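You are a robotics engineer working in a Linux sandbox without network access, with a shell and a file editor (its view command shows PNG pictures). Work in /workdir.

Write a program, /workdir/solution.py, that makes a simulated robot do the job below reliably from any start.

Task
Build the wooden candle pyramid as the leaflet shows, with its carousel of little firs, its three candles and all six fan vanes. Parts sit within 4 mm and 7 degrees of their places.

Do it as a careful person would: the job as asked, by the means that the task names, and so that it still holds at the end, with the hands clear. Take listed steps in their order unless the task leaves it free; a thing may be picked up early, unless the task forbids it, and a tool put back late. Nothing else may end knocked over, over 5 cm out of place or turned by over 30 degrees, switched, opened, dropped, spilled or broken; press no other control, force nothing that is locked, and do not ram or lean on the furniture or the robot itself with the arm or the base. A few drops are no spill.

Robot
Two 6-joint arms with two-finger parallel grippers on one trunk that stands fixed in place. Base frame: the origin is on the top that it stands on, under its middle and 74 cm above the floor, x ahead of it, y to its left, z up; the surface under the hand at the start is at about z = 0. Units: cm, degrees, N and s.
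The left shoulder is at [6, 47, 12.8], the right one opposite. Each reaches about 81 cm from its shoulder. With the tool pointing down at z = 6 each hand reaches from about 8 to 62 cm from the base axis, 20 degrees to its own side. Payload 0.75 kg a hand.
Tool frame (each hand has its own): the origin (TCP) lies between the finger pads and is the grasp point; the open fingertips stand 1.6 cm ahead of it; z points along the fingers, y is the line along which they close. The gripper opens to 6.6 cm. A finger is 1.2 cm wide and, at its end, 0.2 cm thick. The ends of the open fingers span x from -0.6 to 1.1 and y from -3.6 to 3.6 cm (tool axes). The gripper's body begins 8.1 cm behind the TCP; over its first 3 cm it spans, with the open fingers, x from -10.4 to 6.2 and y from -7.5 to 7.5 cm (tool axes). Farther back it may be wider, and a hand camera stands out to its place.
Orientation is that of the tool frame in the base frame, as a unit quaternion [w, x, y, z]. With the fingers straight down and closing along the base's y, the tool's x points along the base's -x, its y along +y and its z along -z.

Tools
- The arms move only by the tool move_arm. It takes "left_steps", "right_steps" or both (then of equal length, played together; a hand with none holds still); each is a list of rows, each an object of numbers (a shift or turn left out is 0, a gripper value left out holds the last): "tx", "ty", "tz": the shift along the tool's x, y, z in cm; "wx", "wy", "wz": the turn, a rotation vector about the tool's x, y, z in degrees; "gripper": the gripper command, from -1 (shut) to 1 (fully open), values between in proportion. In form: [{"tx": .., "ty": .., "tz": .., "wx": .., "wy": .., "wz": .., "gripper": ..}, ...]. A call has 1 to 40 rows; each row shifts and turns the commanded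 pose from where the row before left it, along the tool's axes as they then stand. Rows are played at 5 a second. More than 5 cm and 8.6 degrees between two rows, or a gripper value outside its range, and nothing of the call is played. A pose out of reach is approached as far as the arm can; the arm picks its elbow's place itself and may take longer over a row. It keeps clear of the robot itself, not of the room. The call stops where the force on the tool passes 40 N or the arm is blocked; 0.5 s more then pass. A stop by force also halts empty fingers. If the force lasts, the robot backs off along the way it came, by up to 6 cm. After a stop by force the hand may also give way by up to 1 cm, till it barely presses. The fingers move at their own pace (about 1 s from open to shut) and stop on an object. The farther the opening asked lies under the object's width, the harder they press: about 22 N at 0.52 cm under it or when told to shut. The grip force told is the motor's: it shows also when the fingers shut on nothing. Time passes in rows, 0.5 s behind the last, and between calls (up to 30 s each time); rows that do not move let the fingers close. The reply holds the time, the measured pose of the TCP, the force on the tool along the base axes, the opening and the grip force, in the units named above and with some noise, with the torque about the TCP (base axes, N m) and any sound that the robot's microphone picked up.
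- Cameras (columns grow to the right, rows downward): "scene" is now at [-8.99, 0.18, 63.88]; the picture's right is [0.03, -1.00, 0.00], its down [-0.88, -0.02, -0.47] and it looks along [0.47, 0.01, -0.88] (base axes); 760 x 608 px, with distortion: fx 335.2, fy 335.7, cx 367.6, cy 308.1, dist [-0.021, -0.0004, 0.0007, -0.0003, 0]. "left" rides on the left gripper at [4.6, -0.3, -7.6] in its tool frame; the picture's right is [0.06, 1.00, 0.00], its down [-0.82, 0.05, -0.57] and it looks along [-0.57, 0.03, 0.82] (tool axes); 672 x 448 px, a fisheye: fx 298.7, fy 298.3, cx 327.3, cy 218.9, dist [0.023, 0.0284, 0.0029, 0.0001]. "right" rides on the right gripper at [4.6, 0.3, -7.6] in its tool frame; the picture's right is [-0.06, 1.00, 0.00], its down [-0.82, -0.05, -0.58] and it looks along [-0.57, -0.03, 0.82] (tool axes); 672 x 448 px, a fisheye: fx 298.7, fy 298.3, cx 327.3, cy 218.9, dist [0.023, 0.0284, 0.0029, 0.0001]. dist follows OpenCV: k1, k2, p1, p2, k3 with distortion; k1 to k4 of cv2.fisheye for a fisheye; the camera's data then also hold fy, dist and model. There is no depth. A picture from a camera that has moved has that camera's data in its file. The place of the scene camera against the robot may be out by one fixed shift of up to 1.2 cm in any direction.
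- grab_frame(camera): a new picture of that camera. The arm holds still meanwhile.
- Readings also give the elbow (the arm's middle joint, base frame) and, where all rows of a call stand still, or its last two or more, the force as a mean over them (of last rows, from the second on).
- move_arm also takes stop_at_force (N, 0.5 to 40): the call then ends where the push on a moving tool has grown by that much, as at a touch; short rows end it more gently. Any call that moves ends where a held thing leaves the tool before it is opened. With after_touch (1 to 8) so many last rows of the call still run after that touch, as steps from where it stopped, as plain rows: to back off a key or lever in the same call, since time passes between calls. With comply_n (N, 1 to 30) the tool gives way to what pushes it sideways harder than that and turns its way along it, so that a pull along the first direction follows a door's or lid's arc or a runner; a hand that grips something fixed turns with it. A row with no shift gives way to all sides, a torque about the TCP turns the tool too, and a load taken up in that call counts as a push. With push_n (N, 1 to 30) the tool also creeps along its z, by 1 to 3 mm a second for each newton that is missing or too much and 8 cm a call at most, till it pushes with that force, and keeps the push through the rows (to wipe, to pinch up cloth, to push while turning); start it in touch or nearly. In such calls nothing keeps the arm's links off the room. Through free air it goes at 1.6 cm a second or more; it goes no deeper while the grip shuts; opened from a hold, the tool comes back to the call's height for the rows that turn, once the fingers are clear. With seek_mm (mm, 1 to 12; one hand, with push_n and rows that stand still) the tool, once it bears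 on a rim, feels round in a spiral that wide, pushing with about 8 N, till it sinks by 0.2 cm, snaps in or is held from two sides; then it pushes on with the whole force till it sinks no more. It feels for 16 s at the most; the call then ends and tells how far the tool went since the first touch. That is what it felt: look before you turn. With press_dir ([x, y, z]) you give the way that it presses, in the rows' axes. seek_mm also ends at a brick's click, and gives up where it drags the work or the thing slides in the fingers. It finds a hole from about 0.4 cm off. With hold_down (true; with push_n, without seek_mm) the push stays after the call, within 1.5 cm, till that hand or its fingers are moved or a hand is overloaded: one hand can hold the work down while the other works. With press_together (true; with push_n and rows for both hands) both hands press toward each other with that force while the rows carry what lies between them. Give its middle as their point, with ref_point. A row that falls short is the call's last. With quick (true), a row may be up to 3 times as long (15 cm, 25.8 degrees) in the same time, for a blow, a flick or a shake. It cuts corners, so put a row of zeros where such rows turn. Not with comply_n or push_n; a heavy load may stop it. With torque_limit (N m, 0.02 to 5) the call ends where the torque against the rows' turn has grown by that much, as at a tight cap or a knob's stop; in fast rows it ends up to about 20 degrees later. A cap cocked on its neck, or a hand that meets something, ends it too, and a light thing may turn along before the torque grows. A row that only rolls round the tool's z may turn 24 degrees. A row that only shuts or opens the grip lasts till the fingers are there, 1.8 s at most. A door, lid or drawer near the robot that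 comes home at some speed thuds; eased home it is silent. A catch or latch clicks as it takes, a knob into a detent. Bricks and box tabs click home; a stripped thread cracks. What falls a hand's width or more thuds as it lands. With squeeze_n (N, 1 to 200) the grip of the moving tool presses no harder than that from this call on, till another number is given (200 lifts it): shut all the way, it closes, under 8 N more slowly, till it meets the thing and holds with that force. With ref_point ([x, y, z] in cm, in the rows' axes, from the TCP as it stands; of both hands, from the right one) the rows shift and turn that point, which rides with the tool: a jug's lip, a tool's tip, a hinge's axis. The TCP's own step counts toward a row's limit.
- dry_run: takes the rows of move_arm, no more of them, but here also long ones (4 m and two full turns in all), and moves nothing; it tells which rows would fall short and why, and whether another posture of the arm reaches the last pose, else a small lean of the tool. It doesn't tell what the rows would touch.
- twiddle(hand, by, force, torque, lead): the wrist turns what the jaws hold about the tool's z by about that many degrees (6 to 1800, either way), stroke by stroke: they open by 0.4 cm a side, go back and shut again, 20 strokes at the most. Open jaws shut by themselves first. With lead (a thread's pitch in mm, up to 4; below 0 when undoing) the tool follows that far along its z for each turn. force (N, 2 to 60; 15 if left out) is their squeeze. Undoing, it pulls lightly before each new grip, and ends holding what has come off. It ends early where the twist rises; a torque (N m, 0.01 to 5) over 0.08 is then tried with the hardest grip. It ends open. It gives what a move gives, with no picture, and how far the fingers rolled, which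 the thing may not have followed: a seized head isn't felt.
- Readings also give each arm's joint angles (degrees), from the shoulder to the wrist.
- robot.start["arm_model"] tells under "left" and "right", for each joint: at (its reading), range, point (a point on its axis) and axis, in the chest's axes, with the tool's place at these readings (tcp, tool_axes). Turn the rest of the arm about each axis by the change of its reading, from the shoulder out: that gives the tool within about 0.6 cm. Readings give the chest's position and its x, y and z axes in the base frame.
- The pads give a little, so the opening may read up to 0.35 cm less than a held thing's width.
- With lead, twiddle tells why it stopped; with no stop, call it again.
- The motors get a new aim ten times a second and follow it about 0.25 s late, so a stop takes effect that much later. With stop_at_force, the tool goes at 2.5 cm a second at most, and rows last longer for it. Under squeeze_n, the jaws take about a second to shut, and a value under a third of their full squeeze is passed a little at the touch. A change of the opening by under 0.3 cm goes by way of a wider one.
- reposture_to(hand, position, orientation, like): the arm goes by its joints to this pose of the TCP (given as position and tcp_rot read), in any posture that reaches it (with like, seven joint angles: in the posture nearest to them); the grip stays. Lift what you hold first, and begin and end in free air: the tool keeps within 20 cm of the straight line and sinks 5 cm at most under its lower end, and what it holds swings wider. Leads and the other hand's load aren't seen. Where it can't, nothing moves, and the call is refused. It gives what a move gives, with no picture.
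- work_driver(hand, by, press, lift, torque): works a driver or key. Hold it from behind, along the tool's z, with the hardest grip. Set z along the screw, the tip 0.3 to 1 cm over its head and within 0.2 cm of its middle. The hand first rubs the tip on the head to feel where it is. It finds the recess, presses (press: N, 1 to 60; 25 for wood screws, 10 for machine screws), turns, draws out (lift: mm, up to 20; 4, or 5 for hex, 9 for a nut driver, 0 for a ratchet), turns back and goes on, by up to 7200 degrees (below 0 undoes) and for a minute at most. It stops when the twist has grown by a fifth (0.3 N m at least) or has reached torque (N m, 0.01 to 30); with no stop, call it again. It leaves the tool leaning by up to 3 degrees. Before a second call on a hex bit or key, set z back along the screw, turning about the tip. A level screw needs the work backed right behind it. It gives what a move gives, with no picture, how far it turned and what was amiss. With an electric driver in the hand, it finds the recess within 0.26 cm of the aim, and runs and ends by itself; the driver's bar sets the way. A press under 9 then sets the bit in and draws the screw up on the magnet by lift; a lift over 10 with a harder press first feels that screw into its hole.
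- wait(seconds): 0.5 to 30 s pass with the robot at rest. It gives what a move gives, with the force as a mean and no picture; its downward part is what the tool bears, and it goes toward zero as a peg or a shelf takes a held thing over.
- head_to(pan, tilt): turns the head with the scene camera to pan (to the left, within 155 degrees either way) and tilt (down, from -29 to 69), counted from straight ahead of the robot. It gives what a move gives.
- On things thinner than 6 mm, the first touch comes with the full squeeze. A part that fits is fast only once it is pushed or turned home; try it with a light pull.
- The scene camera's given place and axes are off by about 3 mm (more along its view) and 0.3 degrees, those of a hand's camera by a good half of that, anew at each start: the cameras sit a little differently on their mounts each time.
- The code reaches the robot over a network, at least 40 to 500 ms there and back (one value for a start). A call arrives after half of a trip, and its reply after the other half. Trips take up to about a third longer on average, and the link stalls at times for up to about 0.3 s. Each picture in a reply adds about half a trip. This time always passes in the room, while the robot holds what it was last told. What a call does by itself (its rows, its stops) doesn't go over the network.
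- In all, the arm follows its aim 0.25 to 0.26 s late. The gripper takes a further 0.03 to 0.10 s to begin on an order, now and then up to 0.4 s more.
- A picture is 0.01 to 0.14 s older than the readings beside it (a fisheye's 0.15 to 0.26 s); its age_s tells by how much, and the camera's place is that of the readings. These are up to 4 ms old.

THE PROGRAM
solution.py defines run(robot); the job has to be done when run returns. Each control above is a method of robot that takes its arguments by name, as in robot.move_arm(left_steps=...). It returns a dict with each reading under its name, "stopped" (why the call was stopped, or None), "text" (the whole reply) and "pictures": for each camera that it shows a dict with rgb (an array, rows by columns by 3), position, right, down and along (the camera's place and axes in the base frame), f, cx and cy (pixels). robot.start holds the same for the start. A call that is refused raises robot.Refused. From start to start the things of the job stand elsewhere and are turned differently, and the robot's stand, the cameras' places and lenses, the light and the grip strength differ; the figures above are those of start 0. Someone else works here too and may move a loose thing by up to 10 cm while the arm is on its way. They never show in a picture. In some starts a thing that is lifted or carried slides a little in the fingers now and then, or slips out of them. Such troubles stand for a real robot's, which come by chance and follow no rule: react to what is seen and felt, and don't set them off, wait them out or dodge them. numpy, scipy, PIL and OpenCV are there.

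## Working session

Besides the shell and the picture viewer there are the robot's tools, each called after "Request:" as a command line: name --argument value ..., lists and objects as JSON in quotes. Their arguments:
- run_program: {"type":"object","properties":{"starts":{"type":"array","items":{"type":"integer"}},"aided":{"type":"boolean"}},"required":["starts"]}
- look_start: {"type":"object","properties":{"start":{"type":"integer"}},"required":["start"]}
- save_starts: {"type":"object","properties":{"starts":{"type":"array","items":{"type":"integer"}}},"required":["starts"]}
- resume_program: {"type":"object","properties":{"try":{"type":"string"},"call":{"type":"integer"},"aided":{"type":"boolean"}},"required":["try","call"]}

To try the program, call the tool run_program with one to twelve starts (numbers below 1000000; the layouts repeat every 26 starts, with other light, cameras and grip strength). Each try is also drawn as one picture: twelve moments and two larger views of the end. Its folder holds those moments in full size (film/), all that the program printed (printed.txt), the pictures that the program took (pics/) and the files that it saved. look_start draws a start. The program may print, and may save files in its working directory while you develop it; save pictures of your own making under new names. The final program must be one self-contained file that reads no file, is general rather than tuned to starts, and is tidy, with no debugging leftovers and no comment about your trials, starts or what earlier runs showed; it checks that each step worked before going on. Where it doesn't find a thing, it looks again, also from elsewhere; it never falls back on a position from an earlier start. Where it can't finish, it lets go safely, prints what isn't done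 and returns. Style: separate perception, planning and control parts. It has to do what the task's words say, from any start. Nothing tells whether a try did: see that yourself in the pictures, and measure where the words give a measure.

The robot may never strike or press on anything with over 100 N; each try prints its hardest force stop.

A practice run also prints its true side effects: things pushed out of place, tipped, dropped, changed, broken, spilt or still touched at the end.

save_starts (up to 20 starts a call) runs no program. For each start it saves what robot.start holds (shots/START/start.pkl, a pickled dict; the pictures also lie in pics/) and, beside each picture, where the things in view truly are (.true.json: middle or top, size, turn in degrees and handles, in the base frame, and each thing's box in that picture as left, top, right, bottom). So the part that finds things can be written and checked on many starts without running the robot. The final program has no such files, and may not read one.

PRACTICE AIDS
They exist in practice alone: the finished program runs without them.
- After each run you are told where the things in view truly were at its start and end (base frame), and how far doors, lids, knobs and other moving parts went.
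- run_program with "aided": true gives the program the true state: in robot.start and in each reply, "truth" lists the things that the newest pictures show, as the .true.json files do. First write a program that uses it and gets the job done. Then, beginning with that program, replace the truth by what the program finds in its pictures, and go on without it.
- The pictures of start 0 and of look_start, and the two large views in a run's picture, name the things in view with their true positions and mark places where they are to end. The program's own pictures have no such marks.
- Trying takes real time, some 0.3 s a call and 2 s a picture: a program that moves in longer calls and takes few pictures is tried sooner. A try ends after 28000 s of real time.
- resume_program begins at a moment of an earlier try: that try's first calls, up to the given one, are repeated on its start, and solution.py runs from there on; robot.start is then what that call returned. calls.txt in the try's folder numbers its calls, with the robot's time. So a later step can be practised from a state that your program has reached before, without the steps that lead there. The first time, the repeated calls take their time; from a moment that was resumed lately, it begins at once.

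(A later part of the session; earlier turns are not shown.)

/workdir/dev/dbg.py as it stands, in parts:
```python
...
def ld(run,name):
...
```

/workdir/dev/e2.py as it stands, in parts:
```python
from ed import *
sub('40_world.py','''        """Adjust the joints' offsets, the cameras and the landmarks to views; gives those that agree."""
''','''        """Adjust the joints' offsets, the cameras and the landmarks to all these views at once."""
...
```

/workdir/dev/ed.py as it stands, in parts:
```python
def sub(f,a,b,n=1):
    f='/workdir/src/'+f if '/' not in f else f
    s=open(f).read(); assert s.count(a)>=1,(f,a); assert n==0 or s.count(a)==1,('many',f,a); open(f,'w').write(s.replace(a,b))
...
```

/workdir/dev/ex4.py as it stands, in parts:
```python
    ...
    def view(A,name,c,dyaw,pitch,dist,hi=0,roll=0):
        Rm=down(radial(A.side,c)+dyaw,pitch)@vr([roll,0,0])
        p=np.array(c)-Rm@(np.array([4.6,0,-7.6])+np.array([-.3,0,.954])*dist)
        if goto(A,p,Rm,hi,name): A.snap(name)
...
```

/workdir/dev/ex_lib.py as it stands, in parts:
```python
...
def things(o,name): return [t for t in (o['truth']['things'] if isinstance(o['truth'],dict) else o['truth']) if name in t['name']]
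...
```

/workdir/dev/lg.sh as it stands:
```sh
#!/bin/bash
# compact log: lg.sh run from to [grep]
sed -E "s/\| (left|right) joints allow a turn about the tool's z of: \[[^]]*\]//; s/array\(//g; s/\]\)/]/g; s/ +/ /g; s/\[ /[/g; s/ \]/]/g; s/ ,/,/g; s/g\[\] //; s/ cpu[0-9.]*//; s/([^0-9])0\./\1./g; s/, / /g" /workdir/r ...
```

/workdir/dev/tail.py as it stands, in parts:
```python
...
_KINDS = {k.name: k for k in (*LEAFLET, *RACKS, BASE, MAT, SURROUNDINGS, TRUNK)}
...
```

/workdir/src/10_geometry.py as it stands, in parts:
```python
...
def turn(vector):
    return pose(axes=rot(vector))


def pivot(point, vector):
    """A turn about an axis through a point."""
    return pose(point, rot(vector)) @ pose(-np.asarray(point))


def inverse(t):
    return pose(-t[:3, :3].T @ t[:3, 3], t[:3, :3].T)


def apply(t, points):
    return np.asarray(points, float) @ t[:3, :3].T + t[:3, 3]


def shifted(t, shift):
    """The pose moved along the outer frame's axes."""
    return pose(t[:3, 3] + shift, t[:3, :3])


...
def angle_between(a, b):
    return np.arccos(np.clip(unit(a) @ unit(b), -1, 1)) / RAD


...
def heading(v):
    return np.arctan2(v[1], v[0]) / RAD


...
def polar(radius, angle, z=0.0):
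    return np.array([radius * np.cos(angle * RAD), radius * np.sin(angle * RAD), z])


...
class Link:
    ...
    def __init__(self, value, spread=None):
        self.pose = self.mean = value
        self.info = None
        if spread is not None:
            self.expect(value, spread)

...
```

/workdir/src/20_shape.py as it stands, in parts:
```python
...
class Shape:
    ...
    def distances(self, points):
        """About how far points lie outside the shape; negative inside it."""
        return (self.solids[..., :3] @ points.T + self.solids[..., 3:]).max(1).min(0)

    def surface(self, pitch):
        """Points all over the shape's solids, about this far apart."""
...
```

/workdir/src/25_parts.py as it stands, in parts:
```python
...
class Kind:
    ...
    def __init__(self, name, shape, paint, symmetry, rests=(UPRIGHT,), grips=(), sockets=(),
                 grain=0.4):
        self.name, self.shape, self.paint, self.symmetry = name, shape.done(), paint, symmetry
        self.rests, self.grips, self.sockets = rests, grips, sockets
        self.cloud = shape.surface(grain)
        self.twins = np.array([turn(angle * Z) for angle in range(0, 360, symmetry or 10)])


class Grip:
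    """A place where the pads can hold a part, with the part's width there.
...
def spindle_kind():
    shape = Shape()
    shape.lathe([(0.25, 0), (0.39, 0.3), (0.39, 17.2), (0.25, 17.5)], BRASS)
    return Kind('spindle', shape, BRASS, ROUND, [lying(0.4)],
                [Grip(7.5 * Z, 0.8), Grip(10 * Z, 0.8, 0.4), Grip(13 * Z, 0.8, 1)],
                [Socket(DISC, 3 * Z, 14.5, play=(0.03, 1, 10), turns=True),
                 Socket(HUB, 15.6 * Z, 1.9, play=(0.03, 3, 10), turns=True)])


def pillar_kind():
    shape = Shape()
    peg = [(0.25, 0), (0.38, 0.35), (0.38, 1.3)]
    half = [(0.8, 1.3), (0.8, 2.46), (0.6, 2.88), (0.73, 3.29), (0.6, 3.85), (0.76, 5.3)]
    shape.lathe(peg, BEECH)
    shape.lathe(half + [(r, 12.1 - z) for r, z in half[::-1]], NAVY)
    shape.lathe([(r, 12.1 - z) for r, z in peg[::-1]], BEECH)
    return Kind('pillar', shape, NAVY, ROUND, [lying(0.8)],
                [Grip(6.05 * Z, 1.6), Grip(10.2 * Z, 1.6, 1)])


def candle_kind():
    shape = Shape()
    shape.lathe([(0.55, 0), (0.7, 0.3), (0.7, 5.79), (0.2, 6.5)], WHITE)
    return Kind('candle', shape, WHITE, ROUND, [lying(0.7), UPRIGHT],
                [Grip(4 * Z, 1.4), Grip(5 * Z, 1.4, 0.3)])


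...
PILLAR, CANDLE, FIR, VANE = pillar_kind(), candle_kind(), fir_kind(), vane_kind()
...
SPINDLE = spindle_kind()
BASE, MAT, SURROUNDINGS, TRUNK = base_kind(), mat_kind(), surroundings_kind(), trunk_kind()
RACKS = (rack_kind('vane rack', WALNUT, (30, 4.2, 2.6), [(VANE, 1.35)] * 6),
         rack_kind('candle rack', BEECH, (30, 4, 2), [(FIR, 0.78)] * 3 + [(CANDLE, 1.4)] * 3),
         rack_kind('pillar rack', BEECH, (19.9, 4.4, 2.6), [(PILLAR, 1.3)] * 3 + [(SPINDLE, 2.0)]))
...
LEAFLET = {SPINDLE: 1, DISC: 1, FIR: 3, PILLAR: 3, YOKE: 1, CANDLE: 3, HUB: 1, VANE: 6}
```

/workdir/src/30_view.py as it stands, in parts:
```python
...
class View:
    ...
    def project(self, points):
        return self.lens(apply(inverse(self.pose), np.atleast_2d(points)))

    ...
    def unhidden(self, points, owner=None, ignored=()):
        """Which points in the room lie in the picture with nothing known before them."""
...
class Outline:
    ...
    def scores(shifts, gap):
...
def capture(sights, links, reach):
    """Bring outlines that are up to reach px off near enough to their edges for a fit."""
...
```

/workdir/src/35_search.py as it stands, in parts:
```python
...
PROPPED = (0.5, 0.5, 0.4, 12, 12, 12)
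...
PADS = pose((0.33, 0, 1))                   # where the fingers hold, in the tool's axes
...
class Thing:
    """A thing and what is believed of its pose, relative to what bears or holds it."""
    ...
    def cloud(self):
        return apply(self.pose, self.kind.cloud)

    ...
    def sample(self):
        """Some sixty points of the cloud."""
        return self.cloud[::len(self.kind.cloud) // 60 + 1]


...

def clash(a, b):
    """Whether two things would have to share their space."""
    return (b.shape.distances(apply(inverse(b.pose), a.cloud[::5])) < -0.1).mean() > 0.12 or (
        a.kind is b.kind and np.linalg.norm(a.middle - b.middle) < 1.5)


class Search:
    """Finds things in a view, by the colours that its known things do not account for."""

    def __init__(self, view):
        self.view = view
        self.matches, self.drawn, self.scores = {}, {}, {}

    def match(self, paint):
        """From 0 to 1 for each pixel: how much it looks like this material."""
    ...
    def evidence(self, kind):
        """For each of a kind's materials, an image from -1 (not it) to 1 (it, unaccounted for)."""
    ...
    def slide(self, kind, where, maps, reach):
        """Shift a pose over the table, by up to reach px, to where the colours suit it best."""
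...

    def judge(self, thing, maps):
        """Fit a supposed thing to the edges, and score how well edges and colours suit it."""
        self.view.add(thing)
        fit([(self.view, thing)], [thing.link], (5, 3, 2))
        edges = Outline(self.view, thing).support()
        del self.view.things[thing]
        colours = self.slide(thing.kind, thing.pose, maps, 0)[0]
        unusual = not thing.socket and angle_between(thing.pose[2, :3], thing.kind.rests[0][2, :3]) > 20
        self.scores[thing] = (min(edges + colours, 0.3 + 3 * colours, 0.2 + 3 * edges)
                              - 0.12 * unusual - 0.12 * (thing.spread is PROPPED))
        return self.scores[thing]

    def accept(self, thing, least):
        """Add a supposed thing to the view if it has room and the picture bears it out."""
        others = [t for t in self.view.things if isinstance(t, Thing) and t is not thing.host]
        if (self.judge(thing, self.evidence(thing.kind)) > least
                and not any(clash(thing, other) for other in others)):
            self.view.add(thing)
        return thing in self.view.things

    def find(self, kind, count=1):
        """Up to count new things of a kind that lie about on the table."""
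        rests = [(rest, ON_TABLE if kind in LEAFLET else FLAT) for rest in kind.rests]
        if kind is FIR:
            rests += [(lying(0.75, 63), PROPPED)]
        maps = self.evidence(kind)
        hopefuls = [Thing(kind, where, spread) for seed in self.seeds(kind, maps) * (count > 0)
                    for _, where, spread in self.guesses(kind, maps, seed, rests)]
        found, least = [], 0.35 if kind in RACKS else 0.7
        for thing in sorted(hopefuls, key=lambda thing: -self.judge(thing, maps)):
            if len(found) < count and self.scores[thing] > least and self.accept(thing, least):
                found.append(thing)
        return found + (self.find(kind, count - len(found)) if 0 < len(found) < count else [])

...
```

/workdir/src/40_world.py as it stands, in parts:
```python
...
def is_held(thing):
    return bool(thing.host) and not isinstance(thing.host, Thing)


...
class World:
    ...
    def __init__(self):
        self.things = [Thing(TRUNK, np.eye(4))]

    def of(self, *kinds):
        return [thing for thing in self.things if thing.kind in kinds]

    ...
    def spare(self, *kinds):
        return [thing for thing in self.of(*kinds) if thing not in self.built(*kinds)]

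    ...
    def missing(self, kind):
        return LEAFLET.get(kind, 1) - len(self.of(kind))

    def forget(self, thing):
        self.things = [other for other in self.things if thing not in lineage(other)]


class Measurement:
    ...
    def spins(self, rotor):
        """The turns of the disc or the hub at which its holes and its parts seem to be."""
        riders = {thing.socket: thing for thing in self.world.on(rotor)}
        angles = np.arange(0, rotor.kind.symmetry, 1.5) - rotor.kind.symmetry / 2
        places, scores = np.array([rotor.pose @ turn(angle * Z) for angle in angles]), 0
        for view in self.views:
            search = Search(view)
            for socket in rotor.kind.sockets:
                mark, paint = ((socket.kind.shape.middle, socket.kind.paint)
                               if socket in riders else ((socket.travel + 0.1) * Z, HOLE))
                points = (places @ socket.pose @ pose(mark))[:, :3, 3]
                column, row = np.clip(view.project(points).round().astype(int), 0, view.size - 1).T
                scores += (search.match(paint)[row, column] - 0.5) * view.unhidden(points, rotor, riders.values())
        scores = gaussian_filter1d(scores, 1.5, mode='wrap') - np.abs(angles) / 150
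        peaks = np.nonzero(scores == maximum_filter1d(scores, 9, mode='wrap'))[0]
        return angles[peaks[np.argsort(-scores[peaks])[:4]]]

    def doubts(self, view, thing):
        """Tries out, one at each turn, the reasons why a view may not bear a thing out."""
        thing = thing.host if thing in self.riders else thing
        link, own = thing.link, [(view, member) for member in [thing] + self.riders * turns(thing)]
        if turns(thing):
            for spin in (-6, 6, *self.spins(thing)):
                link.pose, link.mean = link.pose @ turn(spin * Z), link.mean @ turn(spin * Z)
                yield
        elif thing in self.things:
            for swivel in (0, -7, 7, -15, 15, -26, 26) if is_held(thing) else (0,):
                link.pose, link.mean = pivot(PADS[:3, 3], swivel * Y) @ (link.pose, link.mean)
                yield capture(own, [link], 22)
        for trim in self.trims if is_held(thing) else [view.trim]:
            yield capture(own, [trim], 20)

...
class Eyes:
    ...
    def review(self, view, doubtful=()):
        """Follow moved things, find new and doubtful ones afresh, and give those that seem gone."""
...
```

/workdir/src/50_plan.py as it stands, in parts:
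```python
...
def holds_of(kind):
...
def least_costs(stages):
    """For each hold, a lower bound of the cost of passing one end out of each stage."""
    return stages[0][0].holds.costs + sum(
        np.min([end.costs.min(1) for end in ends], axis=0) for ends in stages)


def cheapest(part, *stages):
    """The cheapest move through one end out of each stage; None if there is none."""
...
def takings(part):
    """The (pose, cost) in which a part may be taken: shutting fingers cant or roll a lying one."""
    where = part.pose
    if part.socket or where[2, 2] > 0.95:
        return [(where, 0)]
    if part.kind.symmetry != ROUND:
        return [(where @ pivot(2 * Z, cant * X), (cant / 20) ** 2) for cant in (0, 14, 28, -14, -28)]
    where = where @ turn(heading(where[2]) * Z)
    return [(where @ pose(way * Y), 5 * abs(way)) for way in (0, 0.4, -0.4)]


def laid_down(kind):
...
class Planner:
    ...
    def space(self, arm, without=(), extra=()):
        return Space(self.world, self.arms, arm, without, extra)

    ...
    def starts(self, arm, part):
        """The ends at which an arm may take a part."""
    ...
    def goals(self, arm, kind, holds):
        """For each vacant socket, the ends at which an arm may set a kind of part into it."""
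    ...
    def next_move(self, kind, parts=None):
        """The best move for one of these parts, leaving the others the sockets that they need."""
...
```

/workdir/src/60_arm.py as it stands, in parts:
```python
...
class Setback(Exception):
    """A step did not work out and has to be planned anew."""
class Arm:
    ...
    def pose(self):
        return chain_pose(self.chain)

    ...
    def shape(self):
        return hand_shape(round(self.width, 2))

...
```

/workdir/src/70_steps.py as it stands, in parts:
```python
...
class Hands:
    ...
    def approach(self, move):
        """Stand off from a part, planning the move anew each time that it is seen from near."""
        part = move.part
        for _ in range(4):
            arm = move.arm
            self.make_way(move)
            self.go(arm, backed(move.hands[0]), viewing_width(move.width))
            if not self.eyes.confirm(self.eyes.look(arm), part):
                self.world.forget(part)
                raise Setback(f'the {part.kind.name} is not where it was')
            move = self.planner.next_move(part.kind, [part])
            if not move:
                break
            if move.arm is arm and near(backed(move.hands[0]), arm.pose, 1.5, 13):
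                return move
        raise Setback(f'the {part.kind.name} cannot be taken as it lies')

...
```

```bash
cd /workdir/dev; cat > e.py <<'E'
from dbg import *
import time
for run,ck,kind in (('015_start270','ck0355',CANDLE),('015_start264','ck0044',SPINDLE)):
    B=ld(run,ck); P=B.planner
    for part in B.world.spare(kind):
        print(run,part.middle,part.pose[:3,2],part.socket is not None)
        for arm in B.arms:
            st=P.starts(arm,part); m=cheapest(part,st)
            print(arm.side,'start',least_costs([st]).min(), m and m.cost)
            g=sum(P.goals(arm,kind,holds_of(kind)),[]); m=cheapest(part,g); print('  goal',m and m.cost, (m:=cheapest(part,st,g)) and m.cost)
            print(np.round(least_costs([st]),1)); print(np.round(least_costs([g]),1))
    t=time.time(); print(P.next_move(kind),time.time()-t)
E
OMP_NUM_THREADS=1 python3 e.py; cat ../src/12_kinematics.py | sed -n 1,80p
```

```text
015_start270 [ 37.36 -31.17   0.7 ] [ 1.   -0.02  0.  ] False
left start inf None
  goal 0.08565441609889163 None
[inf inf inf inf inf inf inf inf inf inf inf inf inf inf inf inf inf inf inf inf inf inf inf inf inf inf inf inf inf inf inf inf inf inf inf inf]
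[3.4 2.4 1.5 1.2 0.9 0.6 0.4 0.2 0.1 0.1 0.1 0.1 0.2 0.2 0.3 0.5 1.  inf 3.7 2.7 1.8 1.5 1.2 0.9 0.7 0.5 0.4 0.3 0.3 0.4 0.5 0.5 0.6 0.8 1.3 inf]
right start inf None
  goal 0.006085847243340073 None
[inf inf inf inf inf inf inf inf inf inf inf inf inf inf inf inf inf inf inf inf inf inf inf inf inf inf inf inf inf inf inf inf inf inf inf inf]
[3.6 2.4 1.6 1.2 0.9 0.7 0.4 0.2 0.1 0.  0.  0.1 0.2 0.2 0.3 0.6 1.2 inf 3.9 2.7 1.9 1.5 1.2 1.  0.7 0.5 0.4 0.3 0.3 0.4 0.5 0.5 0.6 0.8 1.5 inf]
015_start270 [44.89 10.65  0.7 ] [-1.   -0.05  0.  ] False
left start inf None
  goal 0.08565441609889163 None
[inf inf inf inf inf inf inf inf inf inf inf inf inf inf inf inf inf inf inf inf inf inf inf inf inf inf inf inf inf inf inf inf inf inf inf inf]
[3.4 2.4 1.5 1.2 0.9 0.6 0.4 0.2 0.1 0.1 0.1 0.1 0.2 0.2 0.3 0.5 1.  inf 3.7 2.7 1.8 1.5 1.2 0.9 0.7 0.5 0.4 0.3 0.3 0.4 0.5 0.5 0.6 0.8 1.3 inf]
right start inf None
  goal 0.006085847243340073 None
[inf inf inf inf inf inf inf inf inf inf inf inf inf inf inf inf inf inf inf inf inf inf inf inf inf inf inf inf inf inf inf inf inf inf inf inf]
[3.6 2.4 1.6 1.2 0.9 0.7 0.4 0.2 0.1 0.  0.  0.1 0.2 0.2 0.3 0.6 1.2 inf 3.9 2.7 1.9 1.5 1.2 1.  0.7 0.5 0.4 0.3 0.3 0.4 0.5 0.5 0.6 0.8 1.5 inf]
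None 0.4450993537902832
015_start264 [ 47.02 -15.44   0.4 ] [-0.97  0.24 -0.  ] False
left start inf None
  goal 0.03253719348144127 None
[inf inf inf inf inf inf inf inf inf inf inf inf inf inf inf inf inf inf inf inf inf inf inf inf inf inf inf inf inf inf inf inf inf inf inf inf inf inf inf inf inf inf inf inf inf inf inf inf]
[3.4 2.4 1.6 1.2 0.  0.1 0.2 0.2 0.3 0.5 1.  inf 3.8 2.8 2.  1.6 1.3 1.  0.8 0.6 0.5 0.4 0.4 0.5 0.6 0.6 0.7 0.9 1.4 inf 4.4 3.4 2.6 2.2 1.9 1.7 1.4 1.2 1.1 1.  1.  1.  1.2 1.2 1.3 1.5 2.  inf]
right start inf None
  goal 0.006034053536857347 None
[inf inf inf inf inf inf inf inf inf inf inf inf inf inf inf inf inf inf inf inf inf inf inf inf inf inf inf inf inf inf inf inf inf inf inf inf inf inf inf inf inf inf inf inf inf inf inf inf]
[3.8 2.5 1.6 1.3 0.  0.  0.1 0.2 0.3 0.6 1.3 inf 4.1 2.9 2.  1.7 1.4 1.1 1.6 inf inf 0.4 0.4 0.4 0.5 0.6 0.7 1.  1.7 inf 4.6 3.5 2.6 2.3 2.  1.8 inf inf inf 1.  1.  1.  1.1 1.2 1.3 1.5 2.1 inf]
None 0.3271193504333496


class Kinematics:
    """The joints of one arm, with the offsets by which their readings are out.

    Joint angles here are: azimuth, upper arm from upright, elbow bend, forearm roll,
    wrist bend, hand roll. "Read" poses are what the motors tell; "true" poses are
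    where the hand really is.
    """

    AXES = (Z, Y, Y, Z, Y, Z)
    OFFSET_SPREAD = (1.5, 0.3, 0.5, 3.0, 3.0, 3.0)
    LOWEST = np.array([-170, -60, 12, -110, 14, -168])
    HIGHEST = np.array([170, 76, 152, 110, 121, 168])

    def __init__(self, model, chest):
        points = np.array(model['point'], float)
        self.shoulder = np.asarray(chest, float) + points[1]
        self.upper = np.linalg.norm(points[3] - points[1])
        self.fore = np.linalg.norm(points[5] - points[3])
        self.hand = np.linalg.norm(model['tcp'] - points[5])
        self.offsets = [Link(np.eye(4), np.r_[[0.005] * 3, 0.01 + spread * axis])
                        for axis, spread in zip(self.AXES, self.OFFSET_SPREAD)]
        self.foot = Link(np.eye(4), (0.3, 0.3, 0.3, 0.01, 0.01, 0.01))
        self.bias = np.zeros(6)

    def adopt_offsets(self):
        """Take over the fitted offsets for the conversions between read and true."""
        self.bias = np.array([rotvec(link.pose[:3, :3]) @ axis
                              for link, axis in zip(self.offsets, self.AXES)])
        for link, axis, angle in zip(self.offsets, self.AXES, self.bias):
            link.pose = turn(axis * angle)

    def stages(self, joints):
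        places = (self.shoulder, 0 * Z, self.upper * Z, self.fore * Z, 0 * Z, self.hand * Z)
        return [pose(place, rot(axis * angle))
                for place, axis, angle in zip(places, self.AXES, joints)]

    def forward(self, joints):
        return np.linalg.multi_dot(self.stages(joints))

    def chain(self, joints):
        """Links from the room to the true hand at these joint readings."""
        return [self.foot] + [link for stage, offset in zip(self.stages(joints), self.offsets)
                              for link in (Link(stage), offset)]

    def solve(self, hands):
        """The joint angles for one or many hand poses; out of reach, the elbow is straight."""
        wrist = hands[..., :3, 3] - self.hand * hands[..., :3, 2] - self.shoulder
        span = np.linalg.norm(wrist, axis=-1)
        azimuth, lean = np.arctan2(wrist[..., 1], wrist[..., 0]), np.arccos(wrist[..., 2] / span)
        first, second = (np.arccos(np.clip((a * a + span ** 2 - b * b) / (2 * a * span), -1, 1))
                         for a, b in ((self.upper, self.fore), (self.fore, self.upper)))
        across = np.stack([-np.sin(azimuth), np.cos(azimuth), 0 * azimuth], -1)
        slope = (lean + second)[..., None]
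        along = np.sin(slope) * np.cross(across, Z) + np.cos(slope) * Z
        rest = np.stack([np.cross(across, along), across, along], -2) @ hands[..., :3, :3]
        return np.stack([azimuth, lean - first, first + second,
                         np.arctan2(rest[..., 1, 2], rest[..., 0, 2]),
                         np.arccos(np.clip(rest[..., 2, 2], -1, 1)),
                         np.arctan2(rest[..., 2, 1], -rest[..., 2, 0])], -1) / RAD

    def slack(self, joints):
        """By how many degrees these true joint angles stay inside the limits."""
        return np.minimum(joints - self.bias - self.LOWEST, self.HIGHEST - joints + self.bias).min(-1)

    def limited(self, joints):
        return np.clip(joints, self.LOWEST + self.bias + 2, self.HIGHEST + self.bias - 2)

    def strain(self, hands):
        """A cost for awkward hand poses, infinite for those out of reach."""
        joints = self.solve(hands)
        slack = self.slack(joints)
        cost = (np.clip(1 - slack / 22, 0, 1) ** 2 + 0.3 * (joints[..., 3] / 90) ** 2
                + 0.2 * (joints[..., 5] / 170) ** 2)
        return np.where(slack > 0, cost, np.inf)
```

```bash
cd /workdir/dev; ./lg.sh 015_start266 0 230 'SETBACK|FORGET (sp|pi)|discover .*(spi|pil)|=====|FITTED|GONE' | cut -c1-150 | sed -n 2,45p
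```

```text
[30 95s] ===== spindle 1 0
[41 118s] SETBACK test drop | r n6 F[.7 1.0 -3.3] w6.55 gf.2 
[43 121s] FORGET spindle@[34.88 -12.8 13.4] tilt2.7 yaw85
[46 127s] discover ['spindle@[34.68 -11.27 .61] tilt3.0 yaw85']
[46 127s] ===== spindle 1 1
[48 132s] FORGET spindle@[34.68 -11.27 .61] tilt3.0 yaw85
[48 132s] SETBACK the spindle is not where it was | r n19 g[.15] F[-5.2 -3.8 -.8] w3.78 gf.2 
[51 140s] discover ['spindle@[34.68 -11.27 .61] tilt3.0 yaw85']
[51 140s] ===== spindle 1 2
[53 145s] FORGET spindle@[34.68 -11.27 .61] tilt3.0 yaw85
[53 145s] SETBACK the spindle is not where it was | r n19 g[.15] F[-3.7 -2.9 -.2] w3.78 gf.0 
[56 152s] discover ['spindle@[34.68 -11.27 .61] tilt3.0 yaw85']
[56 152s] ===== spindle 1 3
[58 158s] FORGET spindle@[34.68 -11.27 .61] tilt3.0 yaw85
[58 158s] SETBACK the spindle is not where it was | r n19 g[.15] F[-4.0 -4.5 -.8] w3.78 gf.1 
[61 165s] discover ['spindle@[52.69 -15.23 .4] tilt90.0 yaw169']
[61 165s] ===== spindle 1 4
[85 212s] SETBACK no spindle is found that can be taken | r n12 F[-.2 1.0 -2.6] w6.59 gf.0 
[89 217s] ===== pillar 1 0
[99 242s] SETBACK test drop | l n6 F[.8 -.8 -2.7] w6.59 gf.1 
[101 245s] FORGET pillar@[18.02 -7.49 13.15] tilt1.8 yaw85
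[105 254s] discover ['pillar@[6.54 -6.25 .8] tilt89.8 yaw-12']
[105 254s] ===== pillar 1 1
[127 295s] FITTED pillar [. -.01 .02 .14 -.01 .] TRUE [22.0 11.4 6.8] tilt0 yaw-56.0 z[.7 12.8] est[21.89 11.02 6.8]
[127 295s] ===== pillar 2 0
[137 315s] SETBACK test drop | r n6 F[.8 .4 -3.3] w6.59 gf.1 
[139 318s] FORGET pillar@[29.3 -11.09 13.78] tilt1.4 yaw85
[143 327s] discover ['pillar@[30.29 6.1 .8] tilt90.3 yaw123']
[143 327s] ===== pillar 2 1
[147 335s] FORGET pillar@[6.54 -6.25 .8] tilt89.8 yaw-12
[147 335s] FORGET pillar@[30.29 6.1 .8] tilt90.3 yaw123
[147 335s] discover ['pillar@[18.32 -8.99 .8] tilt90.1 yaw-11' 'pillar@[28.98 5.37 .8] tilt89.8 yaw-48']
[149 340s] FORGET pillar@[18.32 -8.99 .8] tilt90.1 yaw-11
[149 340s] FORGET pillar@[28.98 5.37 .8] tilt89.8 yaw-48
[149 340s] discover ['pillar@[18.3 -9.19 .8] tilt90.1 yaw-13' 'pillar@[30.17 6.22 .8] tilt89.9 yaw-51']
[151 346s] FORGET pillar@[18.3 -9.19 .8] tilt90.1 yaw-13
[151 346s] FORGET pillar@[30.17 6.22 .8] tilt89.9 yaw-51
[151 346s] discover ['pillar@[6.5 -6.26 .8] tilt89.8 yaw-11' 'pillar@[30.35 6.3 .8] tilt90.1 yaw122']
[153 353s] FORGET pillar@[30.35 6.3 .8] tilt90.1 yaw122
[153 353s] discover ['pillar@[29.79 6.12 .8] tilt90.4 yaw130']
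[155 358s] FORGET pillar@[29.79 6.12 .8] tilt90.4 yaw130
[155 358s] discover ['pillar@[29.96 6.28 .8] tilt89.3 yaw-52']
[157 376s] FORGET pillar@[29.96 6.28 .8] tilt89.3 yaw-52
[157 376s] SETBACK the pillar is not where it was | r n17 g[.39] F[-3.1 -4.7 .1] w4.60 gf.0 
```

```bash
cd /workdir/runs/015_start266; ls pics/*scene*.png | head -40 | tr '\n' ' '; cd /workdir/dev; cat > e.py <<'E'
import glob,cv2,numpy as np
fs=sorted(glob.glob('/workdir/runs/015_start266/pics/*scene*.png'))
import json
ims=[]
for f in fs:
    j=json.load(open(f[:-4]+'.json'))
    a=j.get('along')
    if abs(np.degrees(np.arctan2(a[1],a[0]))-12)<4:
        im=cv2.imread(f)[170:400,330:600].copy(); cv2.putText(im,f.split('/')[-1][:4],(4,16),0,.5,(255,255,0),1); ims.append(im)
print(len(ims))
ims=ims[:12]
while len(ims)%6: ims.append(ims[0]*0)
cv2.imwrite('/tmp/a.png',np.vstack([np.hstack(ims[i:i+6]) for i in range(0,len(ims),6)]))
E
python3 e.py
```

```text
pics/000_scene.png pics/005_scene.png pics/043_scene.png pics/063_scene.png pics/069_scene.png pics/075_scene.png pics/081_scene.png pics/083_scene.png pics/085_scene.png pics/087_scene.png pics/112_scene.png pics/130_scene.png pics/172_scene.png pics/176_scene.png pics/178_scene.png pics/180_scene.png pics/191_scene.png pics/195_scene.png pics/197_scene.png pics/199_scene.png pics/223_scene.png pics/225_scene.png pics/227_scene.png pics/229_scene.png pics/240_scene.png pics/244_scene.png pics/246_scene.png pics/248_scene.png pics/271_scene.png pics/291_scene.png pics/293_scene.png pics/332_scene.png pics/334_scene.png pics/337_scene.png pics/339_scene.png pics/341_scene.png pics/361_scene.png pics/363_scene.png pics/367_scene.png pics/369_scene.png 27
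```

View /tmp/a.png

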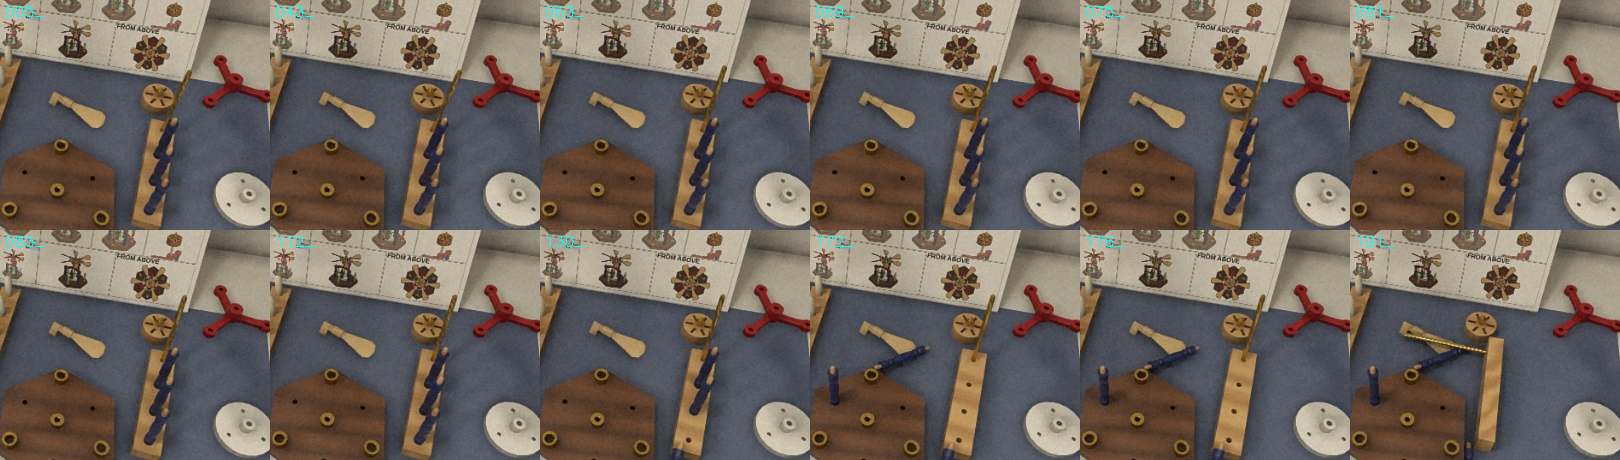

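```bash
cd /workdir/dev; python3 dbg.py 015_start266 48 32 size=640 pad=0 cols=2; ./lg.sh 015_start266 46 48 'measure|confirm' | cut -c1-250
```

```text
48 False
32 True
[48 132s] measure ['spindle@[34.74 -11.22 .6] tilt1.5 yaw85 .26'] trims [[-.04 . -.07 .14 .11 -.07]] TRUE [35.5 -10.6 9.3] tilt4 yaw-110.0 z[.6 18.1] est[34.82 -11.01 9.34]
[48 132s] measure ['spindle@[34.74 -11.22 .6] tilt1.7 yaw85 .26'] trims [[-.03 . -.06 .14 .11 -.07]] TRUE [35.5 -10.6 9.3] tilt4 yaw-110.0 z[.6 18.1] est[34.79 -10.97 9.35]
[48 132s] confirm False spindle@[34.68 -11.27 .61] tilt3.0 yaw85 moved .00
```

View /tmp/a.png

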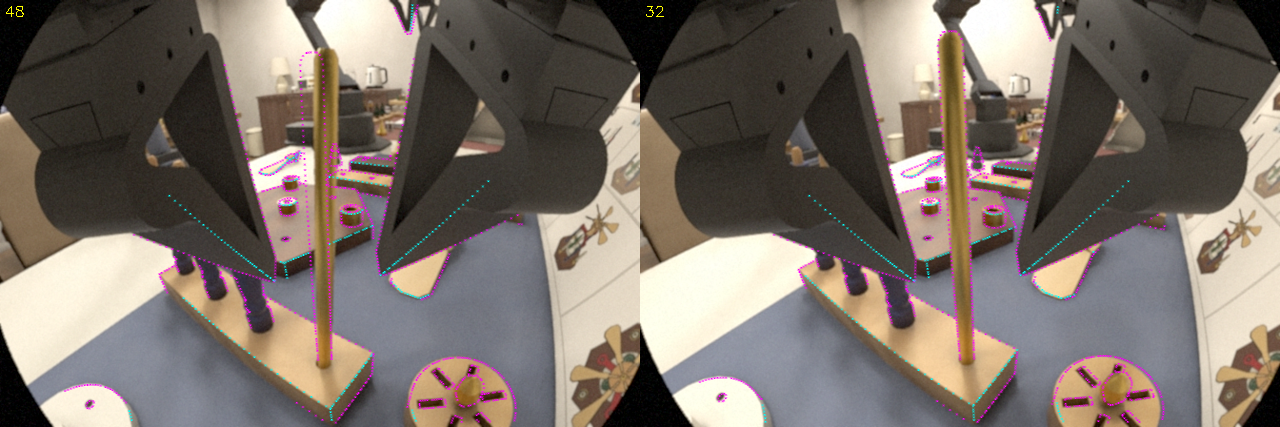

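```bash
cd /workdir/dev; cat ed.py; cat ../src/10_geometry.py | sed -n 1,125p | grep -E "^def |^class |^[A-Z]|    def " ; cat > e.py <<'E'
from ed import *
sub('25_parts','''                [Grip(7.5 * Z, 0.8), Grip(10 * Z, 0.8, 0.4), Grip(13 * Z, 0.8, 1)],''',
'''                [Grip(7.5 * Z, 0.8), Grip(10 * Z, 0.8, 0.4), Grip(13 * Z, 0.8, 1)]
                + [Grip(z * Z, 0.8, 2 + abs(z - 9) / 2, 1.3) for z in (7.5, 9, 11, 13)],''')
sub('25_parts','''                [Grip(6.05 * Z, 1.6), Grip(10.2 * Z, 1.6, 1)])''',
'''                [Grip(z * Z, 1.6, cost + extra, depth) for z, cost in ((6.05, 0), (10.2, 1))
                 for depth, extra in ((0.6, 0), (1.05, 2))])''')
sub('25_parts','''                [Grip(4 * Z, 1.4), Grip(5 * Z, 1.4, 0.3)])''',
'''                [Grip(4 * Z, 1.4), Grip(5 * Z, 1.4, 0.3)]
                + [Grip(z * Z, 1.4, 2, 1.1) for z in (1, 2.5, 4, 5)])''')
sub('25_parts','''        self.cloud = shape.surface(grain)
''','''        self.cloud = shape.surface(grain)
        self.sample = self.cloud[::len(self.cloud) // 60 + 1]
''')
sub('35_search','''        """Some sixty points of the cloud."""
        return self.cloud[::len(self.kind.cloud) // 60 + 1]''','''        return apply(self.pose, self.kind.sample)''')
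sub('50_plan','''    where = where @ turn(heading(where[2]) * Z)
    return [(where @ pose(way * Y), 5 * abs(way)) for way in (0, 0.4, -0.4)]''',
'''    where = where @ turn(heading(where[2]) * Z)
    flips = (0, 180) if part.kind in (SPINDLE, PILLAR) else (0,)
    return [(where @ pivot(part.shape.middle, flip * X) @ pose(way * Y), 5 * abs(way))
            for flip, way in product(flips, (0, 0.4, -0.4))]''')
sub('40_world','''        elif thing in self.things:
            for swivel in (0, -7, 7, -15, 15, -26, 26) if is_held(thing) else (0,):
                link.pose, link.mean = pivot(PADS[:3, 3], swivel * Y) @ (link.pose, link.mean)
                yield capture(own, [link], 22)
''','''        elif is_held(thing):
            for swivel in (0, -7, 7, -15, 15, -26, 26):
                link.pose, link.mean = pivot(PADS[:3, 3], swivel * Y) @ (link.pose, link.mean)
                yield capture(own, [link], 22)
        elif thing in self.things:
            yield capture(own, [link], 22)
            for bearing in range(0, 360, 60) if thing.socket else ():
                link.pose = link.mean @ turn(polar(2.5 * thing.spread[3], bearing))
                yield
''')
sub('35_search','''    def __init__(self, view):
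        self.view = view
''','''    def __init__(self, view, refuted=()):
        self.view, self.refuted = view, refuted
''')
sub('35_search','''    def judge(self, thing, maps):''','''    def propped(self, kind, where):
        """A pose that looks much like a flat one, but rests on the known things that it covers."""
        points, lifts = apply(where, kind.sample), np.arange(0, 5, 0.2)
        rays = self.view.pose[:3, 3] - points
        rays /= rays[:, 2:]
        clear = self.view.unhidden(np.vstack(points + lifts[:, None, None] * rays))
        needs = lifts[clear.reshape(len(lifts), -1).argmax(0)] * self.shows(kind, points)
        if np.sum(needs > 0.3) < 2:
            return None
        offsets = points - points.mean(0)
        slopes = np.array(list(product(np.linspace(-0.6, 0.6, 25), repeat=2)))
        planes = slopes @ offsets[:, :2].T
        heights = (np.where(needs > 0, needs, -points[:, 2]) - planes).max(1)
        lowest = np.argmin(heights + 0.5 * (slopes ** 2).sum(1))
        lifted = points + (heights[lowest] + planes[lowest, :, None]) * rays
        tilt = Rotation.align_vectors(lifted - lifted.mean(0), offsets)[0].as_matrix()
        return pose(lifted.mean(0), tilt) @ shifted(where, -points.mean(0))

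    def shows(self, kind, points):
        """At which points in the room the picture has one of a kind's materials."""
        return np.max([self.match_at(paint, points) for paint in set(kind.shape.paints)], 0) > 0.5

    def match_at(self, paint, points):
        columns, rows = np.clip(self.view.project(points).round(), 0, self.view.size - 1).astype(int).T
        return self.match(paint)[rows, columns]

    def judge(self, thing, maps):''')
sub('40_world','''                column, row = np.clip(view.project(points).round().astype(int), 0, view.size - 1).T
                scores += (search.match(paint)[row, column] - 0.5) * view.unhidden(points, rotor, riders.values())''',
'''                seen = view.unhidden(points, rotor, riders.values())
                scores += (search.match_at(paint, points) - 0.5) * seen''')
sub('35_search','''        unusual = not thing.socket and angle_between(thing.pose[2, :3], thing.kind.rests[0][2, :3]) > 20
        self.scores[thing] = (min(edges + colours, 0.3 + 3 * colours, 0.2 + 3 * edges)
                              - 0.12 * unusual - 0.12 * (thing.spread is PROPPED))
        return self.scores[thing]
''','''        self.scores[thing] = (min(edges + colours, 0.3 + 3 * colours, 0.2 + 3 * edges)
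                              - 0.12 * self.oddity(thing))
        return self.scores[thing]

    def oddity(self, thing):
        """How many points speak against a supposed thing, whatever the picture shows."""
        count = sum(clash(thing, other) for other in self.refuted)
        if thing.kind in LEAFLET and not thing.socket:
            count += angle_between(thing.pose[2, :3], thing.kind.rests[0][2, :3]) > 20
            count += thing.spread is PROPPED
            count += 2 * any(overlap(thing, other) > 0.02 for other in self.neighbours(thing))
        return count

    def neighbours(self, thing):
        return [other for other in self.view.things
                if isinstance(other, Thing) and other not in (thing, thing.host)]
''')
sub('35_search','''        others = [t for t in self.view.things if isinstance(t, Thing) and t is not thing.host]
        if (self.judge(thing, self.evidence(thing.kind)) > least
                and not any(clash(thing, other) for other in others)):''','''        if (self.judge(thing, self.evidence(thing.kind)) > least
                and not any(clash(thing, other) for other in self.neighbours(thing))):''')
sub('35_search','''def clash(a, b):
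    """Whether two things would have to share their space."""
    return (b.shape.distances(apply(inverse(b.pose), a.cloud[::5])) < -0.1).mean() > 0.12 or (
        a.kind is b.kind and np.linalg.norm(a.middle - b.middle) < 1.5)
''','''def overlap(a, b):
    """The share of one thing that lies inside another."""
    return (b.shape.distances(apply(inverse(b.pose), a.cloud[::5])) < -0.1).mean()


def clash(a, b):
    """Whether two things would have to share their space."""
    return overlap(a, b) > 0.12 or (a.kind is b.kind and np.linalg.norm(a.middle - b.middle) < 1.5)
''')
sub('35_search','''        found, least = [], 0.35 if kind in RACKS else 0.7
''','''        hopefuls += [Thing(kind, self.slide(kind, where, maps, 4)[1], PROPPED) for flat in hopefuls
                     if kind in LEAFLET and (where := self.propped(kind, flat.pose)) is not None]
        found, least = [], 0.35 if kind in RACKS else 0.7
''')
sub('40_world','''        self.things = [Thing(TRUNK, np.eye(4))]
''','''        self.things = [Thing(TRUNK, np.eye(4))]
        self.refuted = []       # supposed things that a look from near did not bear out
''')
sub('40_world','''        search = Search(view)
        for kind in kinds:''','''        search = Search(view, self.world.refuted)
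        for kind in kinds:''')
sub('70_steps','''                self.world.forget(part)
                raise Setback(f'the {part.kind.name} is not where it was')''','''                self.world.forget(part)
                self.world.refuted.append(part)
                raise Setback(f'the {part.kind.name} is not where it was')''')
E
python3 e.py; cat load.py; ls /workdir/runs/015_start260/pics | sed -n 1,12p; ./lg.sh 015_start260 0 999 'SETBACK test|review' | cut -c1-40 | grep -A1 'test drop' | tr '\n' ' '
```

```text
def sub(f,a,b,n=1):
    f='/workdir/src/'+f if '/' not in f else f
    s=open(f).read(); assert s.count(a)>=1,(f,a); assert n==0 or s.count(a)==1,('many',f,a); open(f,'w').write(s.replace(a,b))
def cut(f,a,b,new):
    f='/workdir/src/'+f if '/' not in f else f
    s=open(f).read(); i=s.index(a); j=s.index(b,i) if b else len(s); open(f,'w').write(s[:i]+new+s[j:])
X, Y, Z = np.eye(3)
RAD = np.pi / 180
def unit(v):
def rot(vector):
def rotvec(matrix):
def pose(place=(0, 0, 0), axes=None):
def turn(vector):
def pivot(point, vector):
def inverse(t):
def apply(t, points):
def shifted(t, shift):
def nudged(t, step):
def step_between(a, b):
def near(a, b, distance, angle):
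def angle_between(a, b):
def swing(a, b):
def heading(v):
def wrap(angle, period=360):
def polar(radius, angle, z=0.0):
def nearest_twin(goal, near, symmetry):
def covariance(spread, about, where):
class Link:
    def __init__(self, value, spread=None):
    def expect(self, value, spread):
def chain_pose(chain):
import glob, sys, pickle, json, time
sys.path.insert(0,'/workdir/dev')
for _f in sorted(glob.glob('/workdir/src/*.py')):
    exec(compile(open(_f).read(),_f,'exec'),globals())
from util import montage, camRp, quat2R
np.set_printoptions(precision=2,suppress=True,linewidth=170)
def campose(p):
    R,t=camRp(p); return pose(t,R)
def overlay(view,things=None,scale=2,crop=None,gamma=.75,flip=True,pad=25):
    im=(255*(view.rgb/255.)**gamma).astype(np.uint8)
    O=[Outline(view,t) for t in (things or view.things) if len(view.things[t][0].rows)]
    x0=y0=0
    if crop:
        px=np.vstack([o.pixels for o in O]+[np.zeros((0,2))]) if crop is True else Outline(view,crop).pixels
        if len(px):
            x0,y0=np.maximum(px.min(0)-pad,0).astype(int); x1,y1=(px.max(0)+pad).astype(int); im=im[y0:y1,x0:x1]
    if scale>20: scale=min(scale/im.shape[1],.75*scale/im.shape[0])
    im=cv2.resize(im,None,fx=scale,fy=scale,interpolation=cv2.INTER_CUBIC)
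    for o in O:
        for p,c in zip(o.pixels,o.crease):
            u=((p-(x0,y0)+.5)*scale-.5)*16
            cv2.circle(im,(int(u[0]),int(u[1])),int(16*min(1.3,.35*scale)),(0,255,255) if c else (255,0,255),-1,cv2.LINE_AA,4)
    return im[::-1,::-1] if flip and view.fisheye else im
000_left.json
000_left.png
000_right.json
000_right.png
000_scene.json
000_scene.png
005_scene.json
005_scene.png
008_left.json
008_left.png
010_left.json
010_left.png
[40 106s] SETBACK test drop | r n6 F[-.4 [45 114s] review [] [] -- [169 333s] SETBACK test drop | l n6 F[-. [174 342s] review [] [] [208 406s] SETBACK test drop | l n6 F[-. [214 416s] review [] [] -- [385 857s] SETBACK test drop | l n6 F[-. [393 882s] review [] [] -- [449 986s] SETBACK test drop | l n6 F[-. [455 996s] review [] [] Traceback (most recent call last):
  File "/workdir/dev/e.py", line 2, in <module>
    sub('25_parts','''                [Grip(7.5 * Z, 0.8), Grip(10 * Z, 0.8, 0.4), Grip(13 * Z, 0.8, 1)],''',
    ~~~^^^^^^^^^^^^^^^^^^^^^^^^^^^^^^^^^^^^^^^^^^^^^^^^^^^^^^^^^^^^^^^^^^^^^^^^^^^^^^^^^^^^^^^^^^^^^^^^^^^^^^
    '''                [Grip(7.5 * Z, 0.8), Grip(10 * Z, 0.8, 0.4), Grip(13 * Z, 0.8, 1)]
    ^^^^^^^^^^^^^^^^^^^^^^^^^^^^^^^^^^^^^^^^^^^^^^^^^^^^^^^^^^^^^^^^^^^^^^^^^^^^^^^^^^^^^
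                    + [Grip(z * Z, 0.8, 2 + abs(z - 9) / 2, 1.3) for z in (7.5, 9, 11, 13)],''')
                    ^^^^^^^^^^^^^^^^^^^^^^^^^^^^^^^^^^^^^^^^^^^^^^^^^^^^^^^^^^^^^^^^^^^^^^^^^^^^
  File "/workdir/dev/ed.py", line 3, in sub
    s=open(f).read(); assert s.count(a)>=1,(f,a); assert n==0 or s.count(a)==1,('many',f,a); open(f,'w').write(s.replace(a,b))
      ~~~~^^^
FileNotFoundError: [Errno 2] No such file or directory: '/workdir/src/25_parts'
```

```bash
cd /workdir/dev; cp -r ../src /workdir/dev/src_bak_0550; sed -i "s|f='/workdir/src/'+f if|f='/workdir/src/'+f.replace('.py','')+'.py' if|" ed.py; python3 e.py; cat > t53.py <<'E'
# discover dropped parts in the review dumps of a drop run
from dbg import *
import re
TRUE={260:dict(spindle=[(47.7,-15.5,1.7)],pillar=[(28.1,3.6,2.8),(27.4,-18.1,.8)],candle=[(40.7,21.8,5.3),(45.2,24.6,2)]),
261:dict(spindle=[(51.3,-16.2,1.7)],pillar=[(23.9,-19.1,1.8)],candle=[(43.7,19.9,5.3),(47.8,20.8,2.7)]),
264:dict(spindle=[(46.5,-15.8,.4)],pillar=[(23.8,-18.1,2.5),(40.5,-9.5,3.4)],candle=[(49.7,19.3,1.9)]),
265:dict(spindle=[(22.1,-12.1,3)],pillar=[(14.6,-16,2.5)],candle=[(53.2,22.3,3.2)]),
266:dict(spindle=[(35.5,-10.6,9.3)],pillar=[],candle=[(39.7,22.8,2.7),(44,19.6,5.3)]),
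270:dict(spindle=[],pillar=[(26,-5.8,3.2),(37.1,-18,1.9)],candle=[(50.8,24.7,5.3),(44.3,10.3,.7)])}
for s in map(int,sys.argv[1:]):
    run='015_start%d'%s; kind=None; jobs=[]; left=0
    for l in open(f'/workdir/runs/{run}/log.txt'):
        m=re.match(r'\[(\d+) \d+s\] +(.*)',l)
        if not m: continue
        if m[2].startswith('====='): kind=m[2].split()[1]
        if 'test drop' in m[2]: left=1
        if m[2].startswith('review') and left: left-=1; jobs.append((int(m[1]),kind))
    for n,kn in jobs:
        E,v=ld(run,'%04d_review'%n); E.world.refuted=[]; k=load._KINDS[kn]
        for t in E.world.of(k):
            if not t.socket: E.world.forget(t); del v.things[t]
        b=list(E.world.things); t0=time.time()
        S=[]; J=Search.judge
        def j(s,t,m): r=J(s,t,m); t.score=r; return r
        Search.judge=j; E.review(v); Search.judge=J
        print(s,n,kn,'cpu%.1f'%(time.time()-t0),'missing',E.world.missing(k))
        for t in E.world.things:
            if t not in b and t.kind is k:
                T=TRUE[s][kn]; e=min([t.middle-x for x in T],key=np.linalg.norm,default=None)
                print('    ',t.middle,'axis',t.pose[:3,2],'sock' if t.socket else 'prop' if t.spread is PROPPED else 'flat','%.2f'%t.score,'err',e)
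E
(OMP_NUM_THREADS=1 python3 t53.py 260 261 264 > /tmp/o1 2>&1 &  OMP_NUM_THREADS=1 python3 t53.py 265 266 270 > /tmp/o2 2>&1; wait); cat /tmp/o1 /tmp/o2
```

```text
260 45 spindle cpu1.0 missing 1
260 174 pillar cpu2.9 missing 0
     [47.98 26.49  0.81] axis [1.   0.04 0.  ] flat 0.81 err [19.88 22.89 -1.99]
260 214 pillar cpu3.2 missing 0
     [ 27.69 -18.03   0.8 ] axis [0.81 0.59 0.  ] flat 1.07 err [0.29 0.07 0.  ]
     [28.22  3.7   3.11] axis [-1.   -0.06  0.01] prop 1.02 err [0.12 0.1  0.31]
260 393 candle cpu3.5 missing 0
     [ 28.28 -31.3    0.69] axis [-1.   -0.02 -0.  ] flat 1.21 err [-12.42 -53.1   -4.61]
260 455 candle cpu3.2 missing 0
     [ 28.29 -31.3    0.69] axis [-1.   -0.02 -0.  ] flat 1.21 err [-12.41 -53.1   -4.61]
     [ 55.06 -12.12   0.7 ] axis [-0.02 -1.    0.  ] flat 0.91 err [ 14.36 -33.92  -4.6 ]
261 46 spindle cpu0.8 missing 0
     [ 50.93 -15.65   2.21] axis [-0.87  0.45  0.19] prop 1.15 err [-0.37  0.55  0.51]
261 175 pillar cpu3.2 missing 0
     [48.95 24.69  0.82] axis [ 1.   -0.02  0.  ] flat 0.79 err [25.05 43.79 -0.98]
261 215 pillar cpu4.4 missing 1
     [48.81 24.68  0.79] axis [-1. -0. -0.] flat 0.80 err [24.91 43.78 -1.01]
261 423 candle cpu1.3 missing 0
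     [47.97 21.08  2.67] axis [-0.96  0.29  0.02] prop 1.10 err [ 0.17  0.28 -0.03]
261 463 candle cpu1.8 missing 1
     [48.16 21.15  2.57] axis [ 0.96 -0.27 -0.13] prop 0.76 err [ 0.36  0.35 -0.13]
264 44 spindle cpu0.8 missing 0
     [ 47.02 -15.44   0.4 ] axis [-0.97  0.24 -0.  ] flat 0.96 err [ 0.52  0.36 -0.  ]
264 170 pillar cpu2.6 missing 0
     [ 23.69 -17.5    2.94] axis [-0.17 -0.98 -0.03] prop 0.71 err [-0.11  0.6   0.44]
264 226 pillar cpu4.5 missing 1
     [ 23.8  -17.66   2.71] axis [0.09 0.99 0.1 ] prop 0.71 err [0.   0.44 0.21]
264 365 candle cpu1.6 missing 0
     [51.01 19.82  1.65] axis [0.23 0.92 0.33] prop 1.03 err [ 1.31  0.52 -0.25]
264 403 candle cpu3.0 missing 1
     [51.83 20.12  0.7 ] axis [0.44 0.9  0.  ] flat 1.57 err [ 2.13  0.82 -1.2 ]
265 44 spindle cpu0.6 missing 1
265 268 pillar cpu2.9 missing 0
     [ 14.93 -16.18   1.98] axis [-0.16 -0.92 -0.36] prop 1.20 err [ 0.33 -0.18 -0.52]
265 334 pillar cpu4.1 missing 0
     [20.34  6.09  0.8 ] axis [-0.86 -0.5  -0.  ] flat 1.25 err [ 5.74 22.09 -1.7 ]
     [ 15.02 -16.25   1.83] axis [-0.16 -0.92 -0.35] prop 1.22 err [ 0.42 -0.25 -0.67]
265 563 candle cpu1.6 missing 0
     [42.47 23.33  2.52] axis [ 0.92  0.34 -0.18] prop 1.07 err [-10.73   1.03  -0.68]
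265 604 candle cpu2.4 missing 0
     [41.64 22.91  3.05] axis [-0.9  -0.4   0.16] prop 1.02 err [-11.56   0.61  -0.15]
     [54.92  5.91  0.7 ] axis [ 0.07  1.   -0.  ] flat 0.96 err [  1.72 -16.39  -2.5 ]
266 46 spindle cpu0.6 missing 0
     [ 34.8  -10.82   9.35] axis [0.01 0.05 1.  ] sock 1.02 err [-0.7  -0.22  0.05]
266 105 pillar cpu3.3 missing 0
     [12.28 -7.46  2.1 ] axis [-0.96  0.2  -0.21] prop 1.12 err None
266 143 pillar cpu3.1 missing 0
     [12.24 -7.51  2.12] axis [-0.96  0.2  -0.21] prop 1.12 err None
     [33.81  1.21  0.78] axis [ 0.59 -0.81 -0.  ] flat 0.82 err None
266 256 candle cpu1.0 missing 1
266 296 candle cpu1.0 missing 1
     [39.94 22.62  2.47] axis [ 0.08  1.   -0.02] prop 1.11 err [ 0.24 -0.18 -0.23]
270 45 spindle cpu0.7 missing 1
270 126 pillar cpu2.3 missing 0
     [29.88 26.71  0.81] axis [-1. -0.  0.] flat 0.80 err [ 3.88 32.51 -2.39]
270 167 pillar cpu4.0 missing 1
     [30.1  26.75  0.8 ] axis [-1.    0.01  0.  ] flat 0.83 err [ 4.1  32.55 -2.4 ]
270 315 candle cpu2.1 missing 0
     [ 37.36 -31.17   0.7 ] axis [ 1.   -0.02  0.  ] flat 1.23 err [ -6.94 -41.47   0.  ]
270 355 candle cpu2.0 missing 0
     [44.88 10.65  0.7 ] axis [-1.   -0.06  0.  ] flat 1.84 err [0.58 0.35 0.  ]
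     [ 37.51 -31.16   0.7 ] axis [ 1.   -0.02  0.  ] flat 1.25 err [ -6.79 -41.46   0.  ]
```

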